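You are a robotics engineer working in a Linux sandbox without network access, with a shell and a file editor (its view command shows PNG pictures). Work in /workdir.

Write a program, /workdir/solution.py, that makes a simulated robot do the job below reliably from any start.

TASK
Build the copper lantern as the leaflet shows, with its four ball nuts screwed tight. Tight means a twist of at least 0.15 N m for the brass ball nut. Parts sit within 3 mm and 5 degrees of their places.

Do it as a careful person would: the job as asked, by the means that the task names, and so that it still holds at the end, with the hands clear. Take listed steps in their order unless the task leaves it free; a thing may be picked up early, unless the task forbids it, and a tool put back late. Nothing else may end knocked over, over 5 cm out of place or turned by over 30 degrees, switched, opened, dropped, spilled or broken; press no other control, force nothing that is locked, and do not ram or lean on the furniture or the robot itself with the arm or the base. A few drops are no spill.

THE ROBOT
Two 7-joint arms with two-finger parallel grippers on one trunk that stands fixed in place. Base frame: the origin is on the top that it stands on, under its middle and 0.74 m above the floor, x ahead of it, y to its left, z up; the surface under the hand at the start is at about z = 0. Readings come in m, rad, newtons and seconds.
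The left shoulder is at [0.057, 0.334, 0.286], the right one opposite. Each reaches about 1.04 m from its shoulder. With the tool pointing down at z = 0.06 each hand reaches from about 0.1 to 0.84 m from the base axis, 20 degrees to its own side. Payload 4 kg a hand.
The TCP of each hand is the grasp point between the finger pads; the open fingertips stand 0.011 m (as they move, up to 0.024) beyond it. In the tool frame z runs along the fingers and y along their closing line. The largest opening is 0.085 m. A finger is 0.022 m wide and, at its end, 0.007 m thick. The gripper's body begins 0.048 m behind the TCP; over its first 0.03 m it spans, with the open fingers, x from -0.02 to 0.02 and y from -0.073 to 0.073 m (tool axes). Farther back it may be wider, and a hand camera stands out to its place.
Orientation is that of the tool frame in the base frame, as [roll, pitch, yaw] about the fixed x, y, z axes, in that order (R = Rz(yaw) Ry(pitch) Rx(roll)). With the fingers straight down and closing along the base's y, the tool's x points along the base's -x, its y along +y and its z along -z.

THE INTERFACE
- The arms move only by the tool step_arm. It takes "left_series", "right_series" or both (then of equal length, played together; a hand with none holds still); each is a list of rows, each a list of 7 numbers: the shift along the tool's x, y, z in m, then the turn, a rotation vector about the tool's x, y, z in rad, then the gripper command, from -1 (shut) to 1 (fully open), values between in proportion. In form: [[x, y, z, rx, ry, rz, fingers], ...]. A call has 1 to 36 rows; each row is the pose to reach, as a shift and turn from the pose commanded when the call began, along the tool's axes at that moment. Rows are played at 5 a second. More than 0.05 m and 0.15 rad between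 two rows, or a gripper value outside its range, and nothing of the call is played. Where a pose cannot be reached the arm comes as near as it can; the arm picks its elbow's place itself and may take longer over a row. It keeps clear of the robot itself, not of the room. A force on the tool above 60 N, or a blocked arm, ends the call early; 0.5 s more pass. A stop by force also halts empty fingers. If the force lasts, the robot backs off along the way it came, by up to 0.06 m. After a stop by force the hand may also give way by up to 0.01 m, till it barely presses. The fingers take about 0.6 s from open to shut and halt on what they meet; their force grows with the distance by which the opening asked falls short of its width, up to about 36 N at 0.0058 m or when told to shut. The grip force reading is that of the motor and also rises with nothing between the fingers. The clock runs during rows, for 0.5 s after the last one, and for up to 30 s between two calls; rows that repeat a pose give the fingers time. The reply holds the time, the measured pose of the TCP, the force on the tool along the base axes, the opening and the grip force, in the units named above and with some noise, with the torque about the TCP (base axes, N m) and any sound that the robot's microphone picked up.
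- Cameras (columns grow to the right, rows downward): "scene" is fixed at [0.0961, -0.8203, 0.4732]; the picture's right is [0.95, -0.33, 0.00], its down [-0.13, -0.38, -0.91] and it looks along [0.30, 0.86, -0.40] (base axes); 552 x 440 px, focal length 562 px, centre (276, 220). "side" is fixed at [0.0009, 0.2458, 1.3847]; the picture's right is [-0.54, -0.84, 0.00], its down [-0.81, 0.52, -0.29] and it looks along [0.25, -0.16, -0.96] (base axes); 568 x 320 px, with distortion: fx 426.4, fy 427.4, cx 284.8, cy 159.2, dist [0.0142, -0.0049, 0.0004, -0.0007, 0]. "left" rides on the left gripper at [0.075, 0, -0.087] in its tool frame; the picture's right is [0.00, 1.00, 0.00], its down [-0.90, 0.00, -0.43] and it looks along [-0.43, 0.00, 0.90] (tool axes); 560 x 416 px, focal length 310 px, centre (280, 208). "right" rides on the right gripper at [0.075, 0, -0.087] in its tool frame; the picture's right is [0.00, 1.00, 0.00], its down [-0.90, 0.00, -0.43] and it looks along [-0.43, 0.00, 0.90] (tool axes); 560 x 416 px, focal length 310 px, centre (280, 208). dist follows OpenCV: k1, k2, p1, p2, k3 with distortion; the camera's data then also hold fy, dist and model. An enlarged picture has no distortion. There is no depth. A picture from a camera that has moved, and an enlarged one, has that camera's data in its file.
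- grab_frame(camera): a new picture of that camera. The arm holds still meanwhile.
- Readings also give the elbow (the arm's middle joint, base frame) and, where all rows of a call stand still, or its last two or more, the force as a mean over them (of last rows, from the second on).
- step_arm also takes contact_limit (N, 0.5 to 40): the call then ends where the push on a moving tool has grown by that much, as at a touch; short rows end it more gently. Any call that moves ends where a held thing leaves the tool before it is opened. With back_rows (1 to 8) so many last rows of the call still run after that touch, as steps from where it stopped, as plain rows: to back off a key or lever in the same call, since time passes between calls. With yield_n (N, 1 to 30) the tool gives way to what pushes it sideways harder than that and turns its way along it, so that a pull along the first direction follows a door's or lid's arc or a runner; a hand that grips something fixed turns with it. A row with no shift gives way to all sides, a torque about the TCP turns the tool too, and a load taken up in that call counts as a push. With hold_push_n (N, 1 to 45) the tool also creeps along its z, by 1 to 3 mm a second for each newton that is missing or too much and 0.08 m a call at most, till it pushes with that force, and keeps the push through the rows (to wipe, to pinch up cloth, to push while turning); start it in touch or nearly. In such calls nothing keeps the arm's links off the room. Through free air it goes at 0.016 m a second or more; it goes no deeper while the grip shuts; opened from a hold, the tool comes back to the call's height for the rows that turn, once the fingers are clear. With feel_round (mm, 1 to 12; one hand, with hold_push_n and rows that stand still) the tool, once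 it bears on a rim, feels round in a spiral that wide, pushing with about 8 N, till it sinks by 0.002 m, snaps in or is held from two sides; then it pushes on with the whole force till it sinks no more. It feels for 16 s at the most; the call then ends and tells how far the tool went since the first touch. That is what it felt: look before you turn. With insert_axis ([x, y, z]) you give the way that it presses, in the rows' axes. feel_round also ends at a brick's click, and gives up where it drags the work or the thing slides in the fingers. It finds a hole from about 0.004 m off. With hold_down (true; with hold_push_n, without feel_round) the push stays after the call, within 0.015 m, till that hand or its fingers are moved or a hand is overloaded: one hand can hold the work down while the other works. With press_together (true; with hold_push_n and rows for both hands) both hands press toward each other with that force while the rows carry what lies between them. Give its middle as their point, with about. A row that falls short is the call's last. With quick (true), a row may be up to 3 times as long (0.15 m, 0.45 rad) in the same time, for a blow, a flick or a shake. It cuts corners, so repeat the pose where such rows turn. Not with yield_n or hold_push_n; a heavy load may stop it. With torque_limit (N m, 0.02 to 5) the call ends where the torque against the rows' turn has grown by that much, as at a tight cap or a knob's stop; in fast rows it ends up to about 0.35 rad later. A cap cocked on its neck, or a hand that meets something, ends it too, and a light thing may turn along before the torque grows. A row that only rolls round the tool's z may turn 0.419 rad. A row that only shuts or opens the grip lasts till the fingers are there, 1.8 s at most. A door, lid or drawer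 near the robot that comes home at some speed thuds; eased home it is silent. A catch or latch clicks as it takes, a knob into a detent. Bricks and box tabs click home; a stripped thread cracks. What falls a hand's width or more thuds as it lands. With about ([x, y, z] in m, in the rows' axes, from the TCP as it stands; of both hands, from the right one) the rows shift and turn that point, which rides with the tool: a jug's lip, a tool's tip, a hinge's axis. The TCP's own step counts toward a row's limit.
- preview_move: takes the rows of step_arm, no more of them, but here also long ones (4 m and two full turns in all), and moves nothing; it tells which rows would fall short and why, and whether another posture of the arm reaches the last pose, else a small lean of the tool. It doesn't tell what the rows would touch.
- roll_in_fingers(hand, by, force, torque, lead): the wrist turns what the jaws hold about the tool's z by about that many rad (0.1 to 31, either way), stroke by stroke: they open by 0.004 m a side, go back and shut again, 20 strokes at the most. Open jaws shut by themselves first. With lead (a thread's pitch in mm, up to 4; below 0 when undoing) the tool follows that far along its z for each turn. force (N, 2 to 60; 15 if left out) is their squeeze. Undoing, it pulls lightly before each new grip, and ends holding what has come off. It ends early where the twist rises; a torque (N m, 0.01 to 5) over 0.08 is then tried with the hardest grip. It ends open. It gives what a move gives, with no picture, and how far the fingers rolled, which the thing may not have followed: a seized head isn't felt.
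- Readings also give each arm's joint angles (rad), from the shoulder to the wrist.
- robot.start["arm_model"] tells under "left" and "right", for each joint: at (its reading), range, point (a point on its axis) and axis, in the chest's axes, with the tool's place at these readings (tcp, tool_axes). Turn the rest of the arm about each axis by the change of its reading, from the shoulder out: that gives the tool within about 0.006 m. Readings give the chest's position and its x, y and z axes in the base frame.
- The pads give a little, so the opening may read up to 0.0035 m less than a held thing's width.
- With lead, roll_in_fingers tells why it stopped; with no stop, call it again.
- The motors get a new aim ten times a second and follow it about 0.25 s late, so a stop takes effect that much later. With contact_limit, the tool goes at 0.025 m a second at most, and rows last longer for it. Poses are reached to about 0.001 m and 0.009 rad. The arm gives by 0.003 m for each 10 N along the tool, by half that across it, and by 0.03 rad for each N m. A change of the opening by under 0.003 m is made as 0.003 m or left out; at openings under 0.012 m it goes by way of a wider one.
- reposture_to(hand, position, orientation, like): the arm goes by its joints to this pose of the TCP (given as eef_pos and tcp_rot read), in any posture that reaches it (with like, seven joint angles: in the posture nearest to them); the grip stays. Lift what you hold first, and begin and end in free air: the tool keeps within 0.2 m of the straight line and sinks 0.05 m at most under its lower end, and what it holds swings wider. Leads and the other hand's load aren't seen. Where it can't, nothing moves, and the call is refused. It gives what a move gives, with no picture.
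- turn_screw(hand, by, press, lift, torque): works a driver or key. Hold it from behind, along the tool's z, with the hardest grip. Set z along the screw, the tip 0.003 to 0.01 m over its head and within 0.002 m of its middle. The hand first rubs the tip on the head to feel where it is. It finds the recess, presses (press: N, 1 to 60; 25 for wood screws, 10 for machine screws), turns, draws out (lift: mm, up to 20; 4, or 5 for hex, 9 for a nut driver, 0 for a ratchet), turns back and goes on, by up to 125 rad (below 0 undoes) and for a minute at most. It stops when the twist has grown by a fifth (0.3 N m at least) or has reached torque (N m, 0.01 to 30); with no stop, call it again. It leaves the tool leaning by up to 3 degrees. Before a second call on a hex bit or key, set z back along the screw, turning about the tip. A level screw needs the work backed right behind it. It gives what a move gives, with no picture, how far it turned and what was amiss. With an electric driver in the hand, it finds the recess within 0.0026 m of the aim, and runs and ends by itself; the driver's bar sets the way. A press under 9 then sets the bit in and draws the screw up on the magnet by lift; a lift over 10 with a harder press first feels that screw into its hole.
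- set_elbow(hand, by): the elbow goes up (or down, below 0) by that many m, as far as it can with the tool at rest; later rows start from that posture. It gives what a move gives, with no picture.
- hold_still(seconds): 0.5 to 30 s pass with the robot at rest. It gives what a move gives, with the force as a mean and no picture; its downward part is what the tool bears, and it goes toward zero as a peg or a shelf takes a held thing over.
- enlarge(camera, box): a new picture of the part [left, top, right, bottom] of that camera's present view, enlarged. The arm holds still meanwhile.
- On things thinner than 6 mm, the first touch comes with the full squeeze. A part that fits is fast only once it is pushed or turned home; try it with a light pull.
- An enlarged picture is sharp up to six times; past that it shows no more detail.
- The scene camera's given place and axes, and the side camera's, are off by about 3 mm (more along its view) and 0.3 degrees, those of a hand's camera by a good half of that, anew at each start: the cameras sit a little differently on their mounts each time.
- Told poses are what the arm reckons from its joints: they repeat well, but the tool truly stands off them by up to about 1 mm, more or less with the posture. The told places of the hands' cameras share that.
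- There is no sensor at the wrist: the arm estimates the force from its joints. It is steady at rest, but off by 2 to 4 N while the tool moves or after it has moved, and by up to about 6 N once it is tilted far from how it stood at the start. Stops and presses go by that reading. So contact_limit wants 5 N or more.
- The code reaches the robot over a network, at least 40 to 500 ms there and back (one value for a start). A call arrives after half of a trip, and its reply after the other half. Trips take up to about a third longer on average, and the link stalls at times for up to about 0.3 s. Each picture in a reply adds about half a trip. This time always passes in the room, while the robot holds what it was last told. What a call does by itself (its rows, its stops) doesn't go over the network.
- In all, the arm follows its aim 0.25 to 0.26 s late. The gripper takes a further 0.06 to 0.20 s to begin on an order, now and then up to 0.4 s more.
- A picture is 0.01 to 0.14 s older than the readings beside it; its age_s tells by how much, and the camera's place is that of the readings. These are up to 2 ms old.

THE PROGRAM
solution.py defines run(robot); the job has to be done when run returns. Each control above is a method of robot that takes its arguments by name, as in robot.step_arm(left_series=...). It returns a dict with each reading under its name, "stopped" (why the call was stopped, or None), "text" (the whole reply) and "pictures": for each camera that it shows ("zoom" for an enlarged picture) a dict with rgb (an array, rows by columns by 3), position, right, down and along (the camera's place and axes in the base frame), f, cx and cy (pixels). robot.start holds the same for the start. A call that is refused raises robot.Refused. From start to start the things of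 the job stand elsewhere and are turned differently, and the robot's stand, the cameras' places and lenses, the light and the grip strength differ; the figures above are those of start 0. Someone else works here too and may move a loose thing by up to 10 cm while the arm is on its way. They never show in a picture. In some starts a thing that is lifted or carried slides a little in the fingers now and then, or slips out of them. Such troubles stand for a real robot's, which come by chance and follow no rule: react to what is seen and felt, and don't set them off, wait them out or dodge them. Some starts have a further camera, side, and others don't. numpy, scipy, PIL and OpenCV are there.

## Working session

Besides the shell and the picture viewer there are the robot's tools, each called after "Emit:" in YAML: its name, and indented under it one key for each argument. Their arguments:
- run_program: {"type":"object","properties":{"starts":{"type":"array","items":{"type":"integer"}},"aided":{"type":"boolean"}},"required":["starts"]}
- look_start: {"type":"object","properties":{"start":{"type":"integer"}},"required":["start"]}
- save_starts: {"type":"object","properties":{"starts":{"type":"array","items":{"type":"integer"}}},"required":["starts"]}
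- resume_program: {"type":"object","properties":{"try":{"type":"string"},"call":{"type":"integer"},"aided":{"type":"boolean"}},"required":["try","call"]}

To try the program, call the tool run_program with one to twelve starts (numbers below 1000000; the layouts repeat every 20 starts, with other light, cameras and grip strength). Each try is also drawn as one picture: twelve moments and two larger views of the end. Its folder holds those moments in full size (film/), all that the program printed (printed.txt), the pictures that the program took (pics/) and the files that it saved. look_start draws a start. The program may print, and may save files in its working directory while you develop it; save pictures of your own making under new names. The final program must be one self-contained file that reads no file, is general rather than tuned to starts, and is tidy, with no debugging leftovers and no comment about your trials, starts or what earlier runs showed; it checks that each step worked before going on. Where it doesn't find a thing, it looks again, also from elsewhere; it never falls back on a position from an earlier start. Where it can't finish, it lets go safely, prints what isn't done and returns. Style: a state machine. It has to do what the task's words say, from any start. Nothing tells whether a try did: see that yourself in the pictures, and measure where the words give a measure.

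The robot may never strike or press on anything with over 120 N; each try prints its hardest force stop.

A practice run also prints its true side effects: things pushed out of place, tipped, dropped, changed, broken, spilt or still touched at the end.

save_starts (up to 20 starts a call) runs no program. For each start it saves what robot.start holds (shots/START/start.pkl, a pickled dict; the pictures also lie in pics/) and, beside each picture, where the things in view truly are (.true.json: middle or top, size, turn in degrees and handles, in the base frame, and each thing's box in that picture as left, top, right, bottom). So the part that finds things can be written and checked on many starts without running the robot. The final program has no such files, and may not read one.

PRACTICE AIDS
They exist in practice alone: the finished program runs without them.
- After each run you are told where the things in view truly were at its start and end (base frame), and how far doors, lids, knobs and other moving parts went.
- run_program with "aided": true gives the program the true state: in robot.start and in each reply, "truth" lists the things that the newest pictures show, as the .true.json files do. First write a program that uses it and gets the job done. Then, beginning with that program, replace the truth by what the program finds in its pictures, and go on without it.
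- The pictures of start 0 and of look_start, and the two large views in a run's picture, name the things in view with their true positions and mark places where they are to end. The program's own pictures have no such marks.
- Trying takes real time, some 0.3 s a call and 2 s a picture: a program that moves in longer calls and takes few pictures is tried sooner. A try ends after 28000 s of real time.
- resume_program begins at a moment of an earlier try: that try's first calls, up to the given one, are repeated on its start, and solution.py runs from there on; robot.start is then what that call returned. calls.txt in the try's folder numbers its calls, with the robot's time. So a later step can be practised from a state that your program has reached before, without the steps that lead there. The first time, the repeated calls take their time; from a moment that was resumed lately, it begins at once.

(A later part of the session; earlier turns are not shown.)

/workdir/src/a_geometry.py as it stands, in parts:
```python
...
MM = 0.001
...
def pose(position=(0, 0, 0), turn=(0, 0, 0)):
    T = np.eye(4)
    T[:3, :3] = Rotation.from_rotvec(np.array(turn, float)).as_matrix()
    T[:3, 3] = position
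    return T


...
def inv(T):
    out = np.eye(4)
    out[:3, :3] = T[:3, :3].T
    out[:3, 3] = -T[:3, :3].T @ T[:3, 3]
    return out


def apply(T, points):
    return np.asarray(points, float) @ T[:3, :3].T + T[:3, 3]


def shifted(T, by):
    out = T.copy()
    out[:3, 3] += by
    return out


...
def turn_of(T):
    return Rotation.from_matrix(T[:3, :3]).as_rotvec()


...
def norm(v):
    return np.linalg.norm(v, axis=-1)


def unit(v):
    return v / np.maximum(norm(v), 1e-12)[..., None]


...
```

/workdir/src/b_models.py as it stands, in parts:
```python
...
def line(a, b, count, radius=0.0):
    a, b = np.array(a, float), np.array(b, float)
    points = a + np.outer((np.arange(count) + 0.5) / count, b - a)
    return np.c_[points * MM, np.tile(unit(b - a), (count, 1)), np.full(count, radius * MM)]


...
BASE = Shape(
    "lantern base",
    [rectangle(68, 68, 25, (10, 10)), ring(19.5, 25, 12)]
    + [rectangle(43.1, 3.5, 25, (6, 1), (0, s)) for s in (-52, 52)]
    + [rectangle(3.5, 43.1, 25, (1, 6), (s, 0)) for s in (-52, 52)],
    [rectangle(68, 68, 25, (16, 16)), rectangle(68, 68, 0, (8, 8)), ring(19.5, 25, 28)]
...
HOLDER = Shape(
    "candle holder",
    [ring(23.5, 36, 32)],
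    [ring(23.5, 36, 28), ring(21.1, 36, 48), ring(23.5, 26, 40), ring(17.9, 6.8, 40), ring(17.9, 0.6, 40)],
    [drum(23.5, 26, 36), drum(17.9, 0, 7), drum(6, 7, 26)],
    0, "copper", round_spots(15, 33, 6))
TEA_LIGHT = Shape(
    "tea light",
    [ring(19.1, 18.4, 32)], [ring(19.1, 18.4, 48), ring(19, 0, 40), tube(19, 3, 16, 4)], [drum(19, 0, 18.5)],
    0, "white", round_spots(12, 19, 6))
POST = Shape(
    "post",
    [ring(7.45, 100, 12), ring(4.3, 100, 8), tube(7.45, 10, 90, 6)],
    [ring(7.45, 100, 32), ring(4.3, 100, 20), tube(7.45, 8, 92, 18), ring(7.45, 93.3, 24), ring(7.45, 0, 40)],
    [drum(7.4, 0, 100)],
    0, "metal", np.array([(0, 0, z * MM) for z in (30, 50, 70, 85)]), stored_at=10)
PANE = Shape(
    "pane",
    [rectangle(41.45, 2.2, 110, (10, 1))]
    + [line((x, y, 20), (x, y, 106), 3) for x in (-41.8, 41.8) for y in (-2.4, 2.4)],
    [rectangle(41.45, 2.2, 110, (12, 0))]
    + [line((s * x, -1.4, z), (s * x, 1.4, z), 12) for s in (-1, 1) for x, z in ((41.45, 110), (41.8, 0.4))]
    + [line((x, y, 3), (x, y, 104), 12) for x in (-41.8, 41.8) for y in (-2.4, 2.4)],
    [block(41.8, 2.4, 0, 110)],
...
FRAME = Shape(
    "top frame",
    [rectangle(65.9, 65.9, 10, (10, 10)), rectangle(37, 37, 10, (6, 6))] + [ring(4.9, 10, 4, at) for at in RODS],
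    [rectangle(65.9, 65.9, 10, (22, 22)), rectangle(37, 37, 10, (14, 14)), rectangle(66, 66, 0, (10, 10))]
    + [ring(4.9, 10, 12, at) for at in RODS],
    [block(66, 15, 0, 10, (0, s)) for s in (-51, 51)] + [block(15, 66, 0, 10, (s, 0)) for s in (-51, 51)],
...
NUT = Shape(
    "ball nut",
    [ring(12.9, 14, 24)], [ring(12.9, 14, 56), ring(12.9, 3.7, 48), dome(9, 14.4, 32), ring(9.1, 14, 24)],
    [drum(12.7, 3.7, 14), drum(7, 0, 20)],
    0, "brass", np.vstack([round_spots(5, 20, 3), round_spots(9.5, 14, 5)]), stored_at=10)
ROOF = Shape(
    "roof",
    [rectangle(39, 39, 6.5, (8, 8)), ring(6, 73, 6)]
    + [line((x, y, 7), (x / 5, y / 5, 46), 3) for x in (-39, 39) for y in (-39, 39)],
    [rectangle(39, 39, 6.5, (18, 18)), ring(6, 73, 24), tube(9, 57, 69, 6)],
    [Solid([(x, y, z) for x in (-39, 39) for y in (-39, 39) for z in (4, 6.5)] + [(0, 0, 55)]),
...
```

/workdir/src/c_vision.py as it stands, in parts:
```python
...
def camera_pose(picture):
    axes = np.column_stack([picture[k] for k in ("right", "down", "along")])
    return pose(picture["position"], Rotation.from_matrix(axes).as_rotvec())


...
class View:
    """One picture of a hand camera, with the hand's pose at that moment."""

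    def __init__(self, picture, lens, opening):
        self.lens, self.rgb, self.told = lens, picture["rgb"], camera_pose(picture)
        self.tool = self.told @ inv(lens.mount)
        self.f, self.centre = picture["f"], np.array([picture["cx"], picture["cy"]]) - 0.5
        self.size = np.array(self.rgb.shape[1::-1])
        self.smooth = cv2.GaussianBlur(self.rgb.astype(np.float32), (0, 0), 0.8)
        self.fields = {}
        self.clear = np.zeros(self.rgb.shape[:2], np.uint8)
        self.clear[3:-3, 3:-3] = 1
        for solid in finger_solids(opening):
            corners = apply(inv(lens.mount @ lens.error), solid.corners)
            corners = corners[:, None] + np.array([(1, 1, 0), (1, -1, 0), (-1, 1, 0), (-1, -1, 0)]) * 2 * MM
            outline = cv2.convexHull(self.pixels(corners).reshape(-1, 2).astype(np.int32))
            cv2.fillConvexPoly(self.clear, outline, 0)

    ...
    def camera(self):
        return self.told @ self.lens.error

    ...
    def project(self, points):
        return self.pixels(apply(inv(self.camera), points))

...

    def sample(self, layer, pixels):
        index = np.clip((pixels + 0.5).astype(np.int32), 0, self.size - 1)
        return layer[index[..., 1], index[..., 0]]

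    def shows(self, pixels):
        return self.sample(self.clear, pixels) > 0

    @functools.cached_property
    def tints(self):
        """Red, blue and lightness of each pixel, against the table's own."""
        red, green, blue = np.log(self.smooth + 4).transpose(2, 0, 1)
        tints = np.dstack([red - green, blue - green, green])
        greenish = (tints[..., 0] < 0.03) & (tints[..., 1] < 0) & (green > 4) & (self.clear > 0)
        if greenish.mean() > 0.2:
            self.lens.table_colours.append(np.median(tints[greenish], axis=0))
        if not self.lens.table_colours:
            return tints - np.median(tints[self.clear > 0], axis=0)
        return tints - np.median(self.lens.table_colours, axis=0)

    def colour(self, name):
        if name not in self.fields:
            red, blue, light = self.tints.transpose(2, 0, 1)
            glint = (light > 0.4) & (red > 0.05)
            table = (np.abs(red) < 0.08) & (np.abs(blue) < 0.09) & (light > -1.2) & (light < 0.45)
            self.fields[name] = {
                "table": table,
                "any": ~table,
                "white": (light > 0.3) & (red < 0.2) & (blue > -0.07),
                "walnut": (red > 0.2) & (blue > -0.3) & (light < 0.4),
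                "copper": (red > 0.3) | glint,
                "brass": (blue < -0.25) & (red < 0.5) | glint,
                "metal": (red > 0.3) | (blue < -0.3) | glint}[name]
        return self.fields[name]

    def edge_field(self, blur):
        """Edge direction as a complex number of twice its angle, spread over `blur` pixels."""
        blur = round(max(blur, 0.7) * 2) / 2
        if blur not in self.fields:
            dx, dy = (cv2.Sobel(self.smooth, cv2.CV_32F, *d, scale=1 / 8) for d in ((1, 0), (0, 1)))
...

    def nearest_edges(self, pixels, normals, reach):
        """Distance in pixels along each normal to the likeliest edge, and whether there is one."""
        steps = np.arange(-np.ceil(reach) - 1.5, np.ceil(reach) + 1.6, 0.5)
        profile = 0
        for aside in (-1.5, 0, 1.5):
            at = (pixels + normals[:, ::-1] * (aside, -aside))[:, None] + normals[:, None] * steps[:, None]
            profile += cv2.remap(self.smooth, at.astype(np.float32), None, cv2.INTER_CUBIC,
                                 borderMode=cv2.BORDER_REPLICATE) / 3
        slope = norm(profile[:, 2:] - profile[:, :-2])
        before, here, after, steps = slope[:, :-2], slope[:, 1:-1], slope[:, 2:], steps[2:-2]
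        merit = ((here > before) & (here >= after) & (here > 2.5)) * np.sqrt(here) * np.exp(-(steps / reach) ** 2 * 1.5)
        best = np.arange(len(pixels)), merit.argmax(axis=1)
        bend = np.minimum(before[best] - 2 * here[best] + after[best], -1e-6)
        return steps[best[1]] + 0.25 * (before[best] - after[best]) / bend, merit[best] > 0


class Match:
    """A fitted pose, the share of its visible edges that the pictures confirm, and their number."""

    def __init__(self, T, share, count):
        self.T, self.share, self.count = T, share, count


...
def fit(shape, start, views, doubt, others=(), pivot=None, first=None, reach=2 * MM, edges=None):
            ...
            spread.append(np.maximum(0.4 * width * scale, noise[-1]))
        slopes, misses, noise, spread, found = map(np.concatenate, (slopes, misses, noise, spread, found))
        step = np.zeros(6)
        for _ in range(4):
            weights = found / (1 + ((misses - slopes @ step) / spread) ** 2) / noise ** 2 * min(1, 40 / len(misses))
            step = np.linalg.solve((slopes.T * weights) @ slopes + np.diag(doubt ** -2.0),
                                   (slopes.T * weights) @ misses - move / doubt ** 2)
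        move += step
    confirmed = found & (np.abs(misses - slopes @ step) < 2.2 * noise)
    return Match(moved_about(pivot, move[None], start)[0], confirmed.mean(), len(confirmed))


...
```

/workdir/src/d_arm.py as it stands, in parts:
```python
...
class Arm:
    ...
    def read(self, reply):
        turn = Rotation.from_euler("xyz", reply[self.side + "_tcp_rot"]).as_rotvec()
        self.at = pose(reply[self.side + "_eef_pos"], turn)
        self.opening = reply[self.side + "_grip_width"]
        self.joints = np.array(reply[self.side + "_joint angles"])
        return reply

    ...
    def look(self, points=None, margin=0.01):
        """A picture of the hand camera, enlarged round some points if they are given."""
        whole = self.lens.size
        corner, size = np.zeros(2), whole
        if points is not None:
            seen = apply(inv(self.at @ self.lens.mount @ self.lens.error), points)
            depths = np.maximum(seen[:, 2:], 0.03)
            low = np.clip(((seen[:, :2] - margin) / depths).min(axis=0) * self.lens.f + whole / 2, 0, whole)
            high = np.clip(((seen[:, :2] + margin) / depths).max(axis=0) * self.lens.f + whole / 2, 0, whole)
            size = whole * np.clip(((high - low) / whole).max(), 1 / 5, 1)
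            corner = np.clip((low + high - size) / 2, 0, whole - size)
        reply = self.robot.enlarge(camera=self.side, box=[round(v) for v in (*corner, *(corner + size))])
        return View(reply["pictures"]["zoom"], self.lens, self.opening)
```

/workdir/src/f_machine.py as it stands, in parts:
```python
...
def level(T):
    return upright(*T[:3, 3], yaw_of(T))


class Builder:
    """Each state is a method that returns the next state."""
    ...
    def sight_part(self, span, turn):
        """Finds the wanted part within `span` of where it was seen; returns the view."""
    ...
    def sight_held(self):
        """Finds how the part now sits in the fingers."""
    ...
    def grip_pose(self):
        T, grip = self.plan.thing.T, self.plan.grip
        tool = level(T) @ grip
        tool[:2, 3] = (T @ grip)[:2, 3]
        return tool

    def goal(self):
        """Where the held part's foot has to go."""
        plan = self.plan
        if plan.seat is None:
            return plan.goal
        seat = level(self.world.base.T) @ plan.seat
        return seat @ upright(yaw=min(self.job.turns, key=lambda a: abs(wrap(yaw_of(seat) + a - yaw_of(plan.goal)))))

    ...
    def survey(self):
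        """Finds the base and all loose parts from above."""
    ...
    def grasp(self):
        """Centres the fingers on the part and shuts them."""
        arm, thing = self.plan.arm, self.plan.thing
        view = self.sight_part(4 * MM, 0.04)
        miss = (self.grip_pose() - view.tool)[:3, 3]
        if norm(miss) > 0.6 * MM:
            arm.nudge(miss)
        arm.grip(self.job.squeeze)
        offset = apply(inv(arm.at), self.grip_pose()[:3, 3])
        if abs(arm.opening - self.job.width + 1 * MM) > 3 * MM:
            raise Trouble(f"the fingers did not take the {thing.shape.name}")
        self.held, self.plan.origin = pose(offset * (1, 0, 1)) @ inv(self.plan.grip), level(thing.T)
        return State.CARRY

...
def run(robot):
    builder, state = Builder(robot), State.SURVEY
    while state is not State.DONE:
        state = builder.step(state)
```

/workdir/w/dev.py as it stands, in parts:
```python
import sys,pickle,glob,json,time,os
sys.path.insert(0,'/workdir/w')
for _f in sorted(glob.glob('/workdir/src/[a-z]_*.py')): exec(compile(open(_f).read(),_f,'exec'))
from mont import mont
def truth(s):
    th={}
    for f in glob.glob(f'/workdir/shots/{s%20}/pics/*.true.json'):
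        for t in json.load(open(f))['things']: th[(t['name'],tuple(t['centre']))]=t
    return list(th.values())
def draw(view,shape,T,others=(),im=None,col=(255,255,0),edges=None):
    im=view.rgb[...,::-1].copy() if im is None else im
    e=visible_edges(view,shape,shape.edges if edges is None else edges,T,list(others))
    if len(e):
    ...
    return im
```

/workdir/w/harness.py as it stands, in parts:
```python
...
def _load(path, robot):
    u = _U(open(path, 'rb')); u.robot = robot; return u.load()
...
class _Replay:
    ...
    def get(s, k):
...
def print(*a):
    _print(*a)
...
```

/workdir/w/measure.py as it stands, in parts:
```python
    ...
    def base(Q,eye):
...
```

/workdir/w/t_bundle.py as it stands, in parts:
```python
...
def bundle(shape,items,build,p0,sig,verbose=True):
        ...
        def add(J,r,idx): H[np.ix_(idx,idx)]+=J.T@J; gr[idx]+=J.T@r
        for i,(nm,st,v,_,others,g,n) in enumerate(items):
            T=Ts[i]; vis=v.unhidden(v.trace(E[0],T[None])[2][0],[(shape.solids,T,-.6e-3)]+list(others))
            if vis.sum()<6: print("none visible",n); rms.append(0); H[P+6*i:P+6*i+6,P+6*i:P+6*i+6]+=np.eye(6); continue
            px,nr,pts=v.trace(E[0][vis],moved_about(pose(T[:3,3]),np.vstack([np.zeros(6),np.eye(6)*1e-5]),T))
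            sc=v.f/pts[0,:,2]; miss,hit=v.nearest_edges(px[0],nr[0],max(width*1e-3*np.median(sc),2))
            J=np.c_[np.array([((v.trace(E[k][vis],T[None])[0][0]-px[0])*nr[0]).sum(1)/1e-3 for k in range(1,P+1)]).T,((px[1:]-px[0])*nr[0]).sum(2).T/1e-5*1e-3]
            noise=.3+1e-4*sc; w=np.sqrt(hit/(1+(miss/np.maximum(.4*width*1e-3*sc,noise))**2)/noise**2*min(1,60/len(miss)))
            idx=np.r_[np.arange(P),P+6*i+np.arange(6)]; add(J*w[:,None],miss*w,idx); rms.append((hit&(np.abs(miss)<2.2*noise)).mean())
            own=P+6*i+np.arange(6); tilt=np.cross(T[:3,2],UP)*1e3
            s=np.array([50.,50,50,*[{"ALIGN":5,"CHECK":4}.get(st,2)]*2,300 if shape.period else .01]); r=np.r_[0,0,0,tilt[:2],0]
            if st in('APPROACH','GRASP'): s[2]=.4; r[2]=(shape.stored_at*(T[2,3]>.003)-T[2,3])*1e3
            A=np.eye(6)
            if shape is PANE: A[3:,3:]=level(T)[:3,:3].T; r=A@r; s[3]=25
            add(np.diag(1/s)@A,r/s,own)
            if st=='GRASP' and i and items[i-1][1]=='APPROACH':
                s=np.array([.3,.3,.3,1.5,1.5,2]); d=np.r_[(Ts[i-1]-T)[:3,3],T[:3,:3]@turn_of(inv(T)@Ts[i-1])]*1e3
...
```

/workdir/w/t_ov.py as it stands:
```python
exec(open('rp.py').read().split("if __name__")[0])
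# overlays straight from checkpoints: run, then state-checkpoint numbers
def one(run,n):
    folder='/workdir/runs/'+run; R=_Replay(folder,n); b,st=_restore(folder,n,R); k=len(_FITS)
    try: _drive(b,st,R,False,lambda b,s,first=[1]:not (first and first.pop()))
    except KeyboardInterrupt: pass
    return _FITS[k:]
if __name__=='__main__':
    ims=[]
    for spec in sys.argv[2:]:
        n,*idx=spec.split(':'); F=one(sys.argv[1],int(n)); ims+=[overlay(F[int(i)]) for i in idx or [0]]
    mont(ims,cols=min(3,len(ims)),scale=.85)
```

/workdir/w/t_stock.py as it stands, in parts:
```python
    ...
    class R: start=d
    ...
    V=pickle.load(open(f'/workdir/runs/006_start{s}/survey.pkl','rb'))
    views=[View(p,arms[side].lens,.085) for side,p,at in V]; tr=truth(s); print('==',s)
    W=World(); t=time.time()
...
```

```bash
cd /workdir; python3 - <<'EOF'
def sub(f,a,b,n=1):
    s=open(f).read(); assert s.count(a)>=1,(f,a); open(f,'w').write(s.replace(a,b,n))
v='src/c_vision.py'
sub(v,"""    def __init__(self, picture, lens, opening):
        self.lens, self.rgb, self.told = lens, picture["rgb"], camera_pose(picture)
        self.tool = self.told @ inv(lens.mount)
""","""    def __init__(self, picture, lens, tool, opening):
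        self.lens, self.rgb, self.tool = lens, picture["rgb"], tool
""")
sub(v,"return self.told @ self.lens.error","return self.tool @ self.lens.mount @ self.lens.error")
sub('src/d_arm.py','self.lens, self.opening)','self.lens, self.at, self.opening)')
sub('w/t_stock.py','View(p,arms[side].lens,.085)','View(p,arms[side].lens,camera_pose(p)@inv(arms[side].lens.mount),.085)')
EOF
cd w; cat > ev.py <<'EOF'
exec(open('t_ov.py').read().split("\nif __name__")[0])
import io,contextlib
NAMES={HOLDER:'holder',TEA_LIGHT:'light',POST:'post',PANE:'pane',FRAME:'frame',NUT:'nut',ROOF:'roof',BASE:'base'}
quiet=lambda:contextlib.redirect_stdout(io.StringIO())
class Run:
    def __init__(s,run):
        s.run=run; s.folder='/workdir/runs/'+run; s.R=_Replay(s.folder,0); _ROBOT[0]=s.R; s.err=None
        s.cks=[(int(os.path.basename(f)[:4]),os.path.basename(f)[5:-4],f) for f in sorted(glob.glob(s.folder+'/ck/*.pkl'),key=lambda f:(os.path.basename(f)[:4],os.path.getmtime(f)))]
        if run[:3]=='012':
            f='/workdir/w/cal_%s.pkl'%run
            if not os.path.exists(f):
                b=Builder(s.R); b.world.find_parts=b.world.map_room=lambda v:None
                with quiet(): b.survey()
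                pickle.dump(([a.lens.error for a in b.arms],b.world.base.T),open(f,'wb')); del _FITS[:]
            s.err,T=pickle.load(open(f,'rb')); old=_load([f for n,st,f in s.cks if st=='CHOOSE'][0],s.R)[0].world.base.T; s.shift=(T-old)[:3,3]
    def load(s,n,f):
        s.R.n=n; _ROBOT[0]=s.R; b,st=_load(f,s.R); del _FITS[:]
        if s.err is not None:
            for a,e in zip(b.arms,s.err): a.lens.error=e
            for t in b.world.things: t.T=shifted(t.T,s.shift)
        return b
    def truth(s,k,shape,near):
        ts=[t for t in s.R.items[k][1].get('truth') or [] if t['name'].endswith(NAMES[shape])]
        return min(ts,key=lambda t:norm(np.array(t['centre'])-near),default=None)
    def holds(s):
        """(call, builder at ALIGN with held from a fresh grasp estimate)"""
        for i,(n,st,f) in enumerate(s.cks):
            if st=='GRASP' and [c[1] for c in s.cks[i+1:i+3]]==['CARRY','ALIGN']:
                b=s.load(n,f)
                if b.plan.thing.T[2,3]>.013: continue
                with quiet():
                    try: b.sight_part(.004,.04)
                    except Trouble: continue
                share=_FITS[0][4].share
                b.plan.arm.read(s.R.items[s.cks[i+1][0]][1]); held=b.grip_held()
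                b=s.load(*s.cks[i+2][::2]); b.held=held; yield s.cks[i+2][0],b,share
EOF
python3 - <<'EOF'
def sub(f,a,b,n=1):
    s=open(f).read(); assert s.count(a)>=1,(f,a); open(f,'w').write(s.replace(a,b,n))
f='/workdir/src/f_machine.py'
sub(f,"""        offset = apply(inv(arm.at), self.grip_pose()[:3, 3])
""","")
sub(f,"self.held, self.plan.origin = pose(offset * (1, 0, 1)) @ inv(self.plan.grip), level(thing.T)","self.held, self.plan.origin = self.grip_held(), level(thing.T)")
sub(f,"    def goal(self):","""    def grip_held(self):
        \"\"\"The part's pose in the fingers that have just shut; the pads centre and square it.\"\"\"
        offset = inv(self.plan.arm.at) @ self.grip_pose()
        return pose(offset[:3, 3] * (1, 0, 1), turn_of(offset) * (0, 1, 0)) @ inv(self.plan.grip)

    def goal(self):""")
EOF
cat > t1.py <<'EOF'
exec(open('ev.py').read())
strips=[]
for s in range(8):
    r=Run('012_start%d'%s); print(s,r.shift*1e3,[np.r_[e[:3,3],turn_of(e)]*1e3 for e in r.err])
    for n,b,share in r.holds():
        if b.job.shape is not PANE: continue
        v=b.plan.arm.look(); T=v.tool@b.held; cam=apply(inv(T),v.camera[:3,3]); sg=np.sign(cam[0]); col=[]
        for (x,z),span in (((41.8,.4),14),((41.45,110),8),((-41.45,110),10)):
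            p=np.array([sg*x,0,z])*MM; d=unit(p-cam); up=unit(np.cross(d,(0,sg,0)))
            g=p+np.linspace(-span,span,int(span*16))[:,None,None]*MM*up+np.linspace(-3.2,3.2,44)[None,:,None]*MM*np.array([0,1,0])
            im=cv2.remap(v.rgb[...,::-1].copy(),v.project(apply(T,g)).astype(np.float32),None,cv2.INTER_CUBIC); im[len(im)//2,:5]=(0,255,0); im[-2:]=255; col.append(im)
        im=np.vstack(col); im[:,-1]=255; cv2.putText(im,'%d:%d'%(s,n),(0,10),0,.35,(0,255,255),1); strips.append(im)
cv2.imwrite('a.png',np.hstack(strips)); print(len(strips))
EOF
python3 t1.py
```

```text
0 [0.81 0.23 0.  ] [array([ 0.47, -0.45, -1.08,  1.56,  1.57,  0.55]), array([-1.05,  1.17,  1.13,  0.63,  0.25,  0.38])]
1 [0.46 0.59 0.  ] [array([-1.05,  0.42,  0.38,  1.95,  0.05,  0.23]), array([-1.01,  0.13, -1.67,  1.94,  1.56,  0.96])]
2 [0.86 0.26 0.  ] [array([ 0.18, -1.13,  2.38, -0.64,  0.68,  0.24]), array([-0.38, -1.12, -1.27,  1.4 ,  1.54,  0.61])]
3 [-0.08  0.13  0.  ] [array([ 0.82, -0.33, -4.62,  1.72, -2.55, -1.02]), array([ 1.19,  1.34,  4.67,  2.88, -0.01, -0.76])]
4 [-0.81  0.09  0.  ] [array([ 1.8 ,  0.67,  2.5 , -0.11,  0.1 , -0.43]), array([ 0.2 , -0.29, -3.14, -0.03, -0.09,  0.08])]
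5 [0.4  0.01 0.  ] [array([-0.63,  1.25,  0.26,  1.71, -1.8 , -0.52]), array([-0.7 ,  0.55,  0.13, -1.14,  0.56,  0.65])]
6 [0.91 0.32 0.  ] [array([ 0.02, -0.44, -0.19,  1.1 ,  0.74,  0.35]), array([ 1.15,  0.84,  0.28, -2.78,  1.61,  0.47])]
7 [-0.22 -1.23  0.  ] [array([-1.06,  1.67, -0.17,  4.12, -0.45,  0.17]), array([-1.11, -1.43,  1.56,  2.07, -1.19, -0.25])]
36
```

View /workdir/w/a.png

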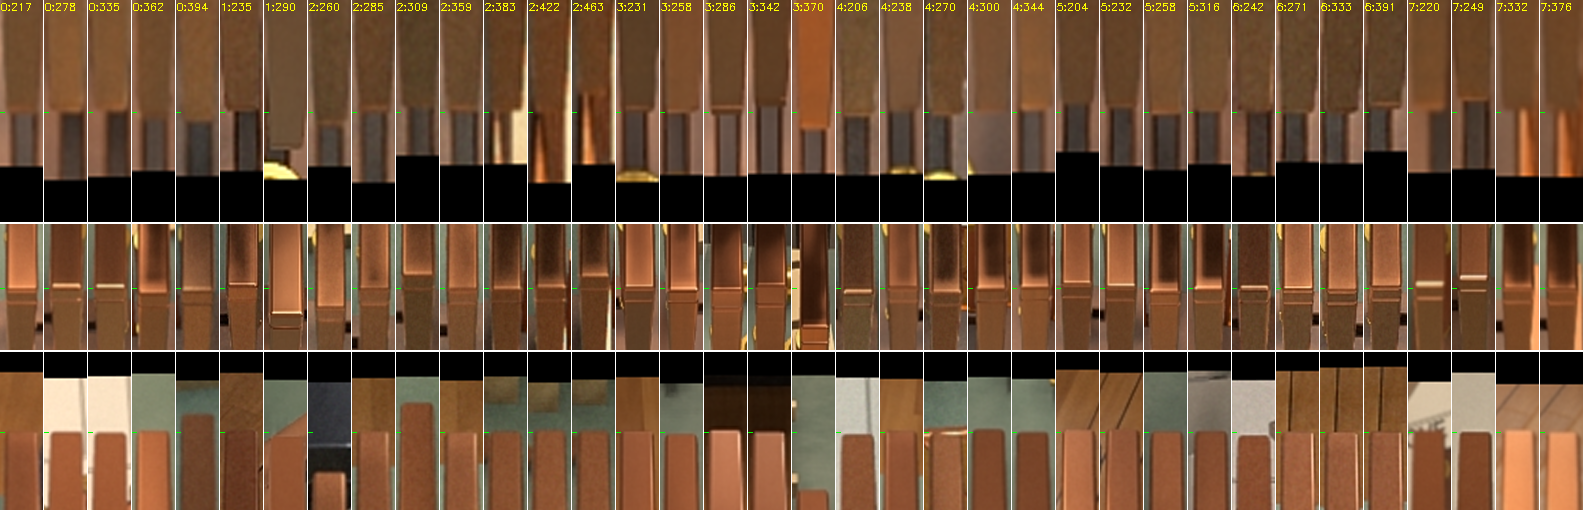

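```bash
cd /workdir; python3 - <<'EOF'
def sub(f,a,b,n=1):
    s=open(f).read(); assert s.count(a)>=1,(f,a); open(f,'w').write(s.replace(a,b,n))
v='src/c_vision.py'
s=open(v).read(); i=s.index("    def nearest_edges"); j=s.index("class Match")
s=s[:i]+'''    @functools.cached_property
    def faint(self):
        """The change per pixel below which an edge is lost in the picture's grain."""
        return 1.0 + 2.5 * np.percentile(norm(np.diff(self.smooth[::4], axis=1)), 35)

    def nearest_edges(self, pixels, normals, reach):
        """Distance in pixels along each normal to the likeliest edge, and how clear that is (0 to 1)."""
        steps = np.arange(-np.ceil(reach) - 1.5, np.ceil(reach) + 1.6, 0.5)
        profiles = []
        for aside in (-1.5, 0, 1.5):
            at = (pixels + normals[:, ::-1] * (aside, -aside))[:, None] + normals[:, None] * steps[:, None]
            profiles.append(cv2.remap(self.smooth, at.astype(np.float32), None, cv2.INTER_CUBIC,
                                      borderMode=cv2.BORDER_REPLICATE))
        profile, askew = sum(profiles) / 3, norm(profiles[2] - profiles[0])[:, 2:-2] / 3
        slope = norm(profile[:, 2:] - profile[:, :-2])
        before, here, after, steps = slope[:, :-2], slope[:, 1:-1], slope[:, 2:], steps[2:-2]
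        power = ((here > before) & (here >= after)) * np.maximum(here ** 2 - 2 * askew ** 2, 0)
        clarity = power ** 2 / (power ** 2 + self.faint ** 4)
        best = np.arange(len(pixels)), (clarity * power ** 0.25 * np.exp(-(steps / reach) ** 2 * 1.5)).argmax(axis=1)
        bend = np.minimum(before[best] - 2 * here[best] + after[best], -1e-6)
        return steps[best[1]] + np.clip(0.25 * (before[best] - after[best]) / bend, -0.5, 0.5), clarity[best]


'''+s[j:]
open(v,'w').write(s)
sub(v,"confirmed = found & (np.abs(misses - slopes @ step) < 2.2 * noise)","confirmed = found * (np.abs(misses - slopes @ step) < 2.2 * noise)")
sub('w/rp.py',"hit&(np.abs","(hit>.5)&(np.abs")
sub('w/t_bundle.py',"hit&(np.abs","hit*(np.abs")
sub('src/b_models.py',"for x, z in ((41.45, 110), (41.8, 0.4))]","for x, z in ((41.45, 110), (41.8, 0.4))]\n    + [line((x, -1.4, 105), (x, 1.4, 105), 4) for x in (-41.8, 41.8)]")
EOF
cd w; cat > t_hold.py <<'EOF'
exec(open('ev.py').read())
from collections import defaultdict
S=defaultdict(list); rng=np.random.default_rng(0)
only=sys.argv[1].split(',') if len(sys.argv)>1 and sys.argv[1]!='all' else None
for run in sys.argv[2:] or ['012_start%d'%s for s in range(8)]:
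    r=Run(run)
    for n,b,share in r.holds():
        sh=b.job.shape
        if only and NAMES[sh] not in only: continue
        h0=b.held.copy(); del _FITS[:]
        with quiet():
            try: b.sight_held()
            except Trouble as e: pass
        h1=b.held.copy(); d=np.r_[(h1-h0)[:3,3],turn_of(h1@inv(h0))]*1e3; sh0=[f[4].share for f in _FITS]
        errs=[]
        for k in range(2):
            mv=np.array([rng.uniform(-3,3),0,rng.uniform(2,10)])*MM; b.held=inv(pose(mv,(0,rng.uniform(-.05,.05),0)))@h1; r.R.n=n
            with quiet():
                try: b.sight_held()
                except Trouble: pass
            errs.append((b.held-h1)[[0,2],3]*1e3)
        bad=[e for e in errs if abs(e[0])>.7 or abs(e[1])>2]
        S[NAMES[sh]].append([share,max(sh0),len(bad),*d])
        if abs(d[0])>1 or abs(d[2])>1.5 or max(sh0)<.7 or bad: print(run[4:],n,NAMES[sh],'%.2f'%share,np.array(sh0),d,*bad)
for k,v in S.items():
    v=np.array(v); print(k,len(v),'grasp share',np.percentile(v[:,0],[0,10,50]),'held',np.percentile(v[:,1],[0,10,50]),'bad',v[:,2].sum(),'median',np.median(v[:,3:],0),'mad',1.48*np.median(np.abs(v[:,3:]-np.median(v[:,3:],0)),0))
EOF
rm cal_*.pkl; time python3 t_hold.py
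```

```text
start0 116 post 0.96 [0.9  0.92] [ 0.17 -0.12  0.06  2.02  3.53 -0.  ] [-2.26  0.74]
start0 167 post 0.96 [0.94 0.92] [ 0.02 -0.24 -0.06  2.75  3.45 -0.  ] [-2.25  0.62]
start0 362 pane 0.80 [0.9  0.88] [ 0.31  0.01 -0.38 -0.89  0.5  -1.21] [ 0.58 -3.12] [-4.63  2.07]
start0 394 pane 0.68 [0.9  0.96] [ 1.37  0.11  0.05 -1.14  8.41 -0.61] [ 0.7  -4.37] [ 0.7  -4.38]
start1 235 pane 0.94 [0.86 0.85] [-0.   -0.13 -0.22  1.11  2.33 -0.35] [ 1.08 -6.34]
start1 290 pane 0.60 [0.52 0.89] [ 7.55 -0.28  3.4   4.08 36.59 -0.71]
start2 83 light 0.95 [0.92 0.92] [ 0.23  0.04  0.15 -0.49  1.05 -0.  ] [-0.71  1.63] [-0.72  1.64]
start2 260 pane 0.98 [0.78 0.97] [ 0.96 -0.15  5.79  1.9   6.71 -0.42]
start2 285 pane 0.96 [0.97 0.97] [ 0.16 -0.1  -0.11  0.65  0.7  -0.61] [-1.19  0.54] [-1.19  0.54]
start2 309 pane 0.80 [0.77 0.86] [-0.87 -0.09  3.65  1.24 20.72 -0.12]
start2 359 pane 0.92 [1. 1.] [-0.02 -0.09  0.07  0.82  0.5  -0.7 ] [ 0.51 -6.71]
start2 383 pane 0.95 [0.77 0.77] [-0.13  0.04 -0.03 -0.91 -2.68 -0.33] [ 0.95 -6.14]
start2 422 pane 0.89 [0.84 0.88] [ 0.24 -0.02 -0.35  0.18  0.83  0.3 ] [ 5.03 -5.01]
start3 118 post 0.95 [0.91 0.92] [-0.11  0.1  -0.02 -0.99  1.37  0.  ] [-2.29  0.79] [-2.3   0.81]
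start3 175 post 0.95 [0.9  0.92] [-0.32 -0.27 -0.17  3.6   4.3   0.  ] [-2.31  0.71] [-2.32  0.73]
start3 231 pane 0.96 [0.97 0.97] [-0.06  0.11 -0.02 -1.51  1.04 -1.43] [-0.94  0.43] [-0.95  0.43]
start3 286 pane 0.98 [1.   0.89] [-0.29 -0.15 -0.1   0.96 -1.76 -0.6 ] [ 1.93 -9.31] [ 0.17 -3.5 ]
start3 342 pane 0.95 [0.94 0.94] [ 0.72 -0.03 -0.34 -1.42  3.54 -1.37] [-0.97 -3.9 ]
start3 370 pane 0.83 [0.74 1.  ] [ 1.63 -0.18  8.08  0.79  1.35 -1.7 ]
start4 79 light 0.98 [0.99 0.99] [-0.13 -0.04  0.8  -2.88 31.77  0.  ] [-1.    2.49] [-0.99  2.48]
start4 103 post 0.90 [0.92 0.93] [ 0.29  0.2   0.04 -3.51  3.37 -0.  ] [-2.49  0.96] [-2.48  0.93]
start4 130 post 0.93 [0.93 0.93] [ 0.45  0.17  0.08 -2.22  2.37  0.  ] [-2.43  0.98]
start4 156 post 0.91 [0.92 0.93] [ 0.52  0.28 -0.07 -3.95  4.39 -0.  ] [-2.34  0.72]
start4 238 pane 0.99 [0.98 0.98] [ 0.01  0.06 -0.18  1.43  1.96  1.71] [ 1.44 -6.69] [ 4.41 -2.18]
start4 270 pane 0.94 [0.88 0.92] [ 1.2   0.03 -0.51  1.27 10.05  1.54]
start5 232 pane 0.98 [0.92 0.93] [-0.42 -0.13 -0.13  0.65 -1.46 -1.54] [ 1.06 -6.77] [-0.63  4.07]
start5 258 pane 0.95 [0.94 0.94] [-0.08 -0.23 -0.06  1.99 -1.26 -0.38] [ 1.08 -6.06]
start5 316 pane 0.99 [0.98 0.98] [ 0.02 -0.08 -0.19  0.14 -1.51 -0.94] [ 1.38 -8.77]
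start5 557 roof 0.83 [0.83 0.92] [ -0.16  -0.26  -1.92   2.96 -18.41   0.58]
start6 242 pane 0.90 [0.86 0.85] [ 0.53 -0.25  0.22  2.93  4.56  0.55] [ 0.6  -3.79]
start6 333 pane 0.93 [0.89 0.92] [-0.17  0.16  0.04 -2.65 -5.08 -0.58] [ 1.37 -2.61] [ 1.03 -0.49]
start6 391 pane 0.85 [0.91 0.94] [ 0.11  0.22  0.05 -3.28 -0.72 -0.75] [ 1.09 -5.61] [ 0.67 -3.69]
start7 88 light 1.00 [1.   0.96] [-0.15  0.09 -0.12 -7.5   2.14  0.  ] [-1.31  3.52]
start7 220 pane 0.91 [0.82 0.96] [-3.16  0.19  1.7  -0.18 -1.51  2.59] [ 0.93 -5.42]
start7 332 pane 0.97 [0.85 0.83] [-0.08  0.2  -0.19 -1.84 -1.13  0.1 ] [ 8.24 -6.46]
start7 376 pane 0.81 [0.75 0.75] [ 0.27  0.03  0.16 -0.06  7.13  0.36] [ 7.42 -3.65] [ 0.52 -2.94]
holder 8 grasp share [0.85 0.85 0.94] held [0.89 0.9  0.93] bad 0.0 median [ 0.06  0.04 -0.03 -0.35  0.12 -0.  ] mad [0.16 0.03 0.09 1.38 1.18 0.  ]
light 10 grasp share [0.91 0.93 0.97] held [0.92 0.96 0.98] bad 5.0 median [-0.02  0.02  0.01 -0.45  3.11  0.  ] mad [0.13 0.02 0.22 2.64 4.46 0.  ]
post 32 grasp share [0.87 0.91 0.94] held [0.86 0.92 0.94] bad 10.0 median [ 0.23  0.1   0.04 -1.43  3.37  0.  ] mad [0.24 0.25 0.09 3.63 1.26 0.  ]
pane 36 grasp share [0.6  0.81 0.94] held [0.75 0.86 0.95] bad 30.0 median [ 0.18 -0.01 -0.06  0.41  0.93 -0.53] mad [0.42 0.17 0.19 1.42 3.39 0.61]
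frame 4 grasp share [0.85 0.86 0.9 ] held [0.85 0.86 0.9 ] bad 0.0 median [ 0.2   0.15 -0.1  -0.88  4.61  0.49] mad [0.24 0.06 0.15 0.36 0.94 1.45]
nut 15 grasp share [0.81 0.88 0.95] held [0.84 0.89 0.92] bad 0.0 median [-0.04 -0.   -0.05  0.05  1.31  0.  ] mad [0.16 0.05 0.18 1.12 2.22 0.  ]
roof 1 grasp share [0.83 0.83 0.83] held [0.92 0.92 0.92] bad 0.0 median [ -0.16  -0.26  -1.92   2.96 -18.41   0.58] mad [0. 0. 0. 0. 0. 0.]
real	0m53.513s
user	0m52.966s
sys	0m0.708s
```

```bash
cd /workdir; ls; ls w; ls runs; wc -l src/*; cat w/mk.sh
```

```text
pics
runs
shots
solution.py
src
start0
w
a.png
b.png
cal_012_start0.pkl
cal_012_start1.pkl
cal_012_start2.pkl
cal_012_start3.pkl
cal_012_start4.pkl
cal_012_start5.pkl
cal_012_start6.pkl
cal_012_start7.pkl
col.py
dev.py
ev.py
eyeR.npy
harness.py
lg.py
lib0.py
m2.py
measure.py
mk.sh
mont.py
pic.py
po.py
rp.py
sheet.py
sheet0.png
sheet1.png
sheet2.png
sheet3.png
sheet4.png
survey_prog.py
t1.py
t_aim.py
t_b1.py
t_bundle.py
t_const.py
t_const2.py
t_det.py
t_hold.py
t_ov.py
t_post.py
t_re.py
t_slide.py
t_stock.py
002_start1
003_start0
004_start0
005_start0
006_start1
006_start11
006_start14
006_start3
007_start0
008_start0
009_start0
010_start0
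011_start0
012_start0
012_start1
012_start2
012_start3
012_start4
012_start5
012_start6
012_start7
   83 src/a_geometry.py
  204 src/b_models.py
  312 src/c_vision.py
  220 src/d_arm.py
  346 src/e_world.py
  384 src/f_machine.py
 1549 total
#!/bin/bash
# mk.sh [final | run call [extra.py]]
cd /workdir
if [ "$1" = final ]; then cat src/[a-z]_*.py | grep -v '^ *_log(' > solution.py
else cat src/[a-z]_*.py w/harness.py > solution.py
  [ -n "$2" ] && echo "_RESUME=('$1',$2)" >> solution.py
  [ -n "$3" ] && cat $3 >> solution.py
fi
python3 -m py_compile solution.py && rm -rf __pycache__
```

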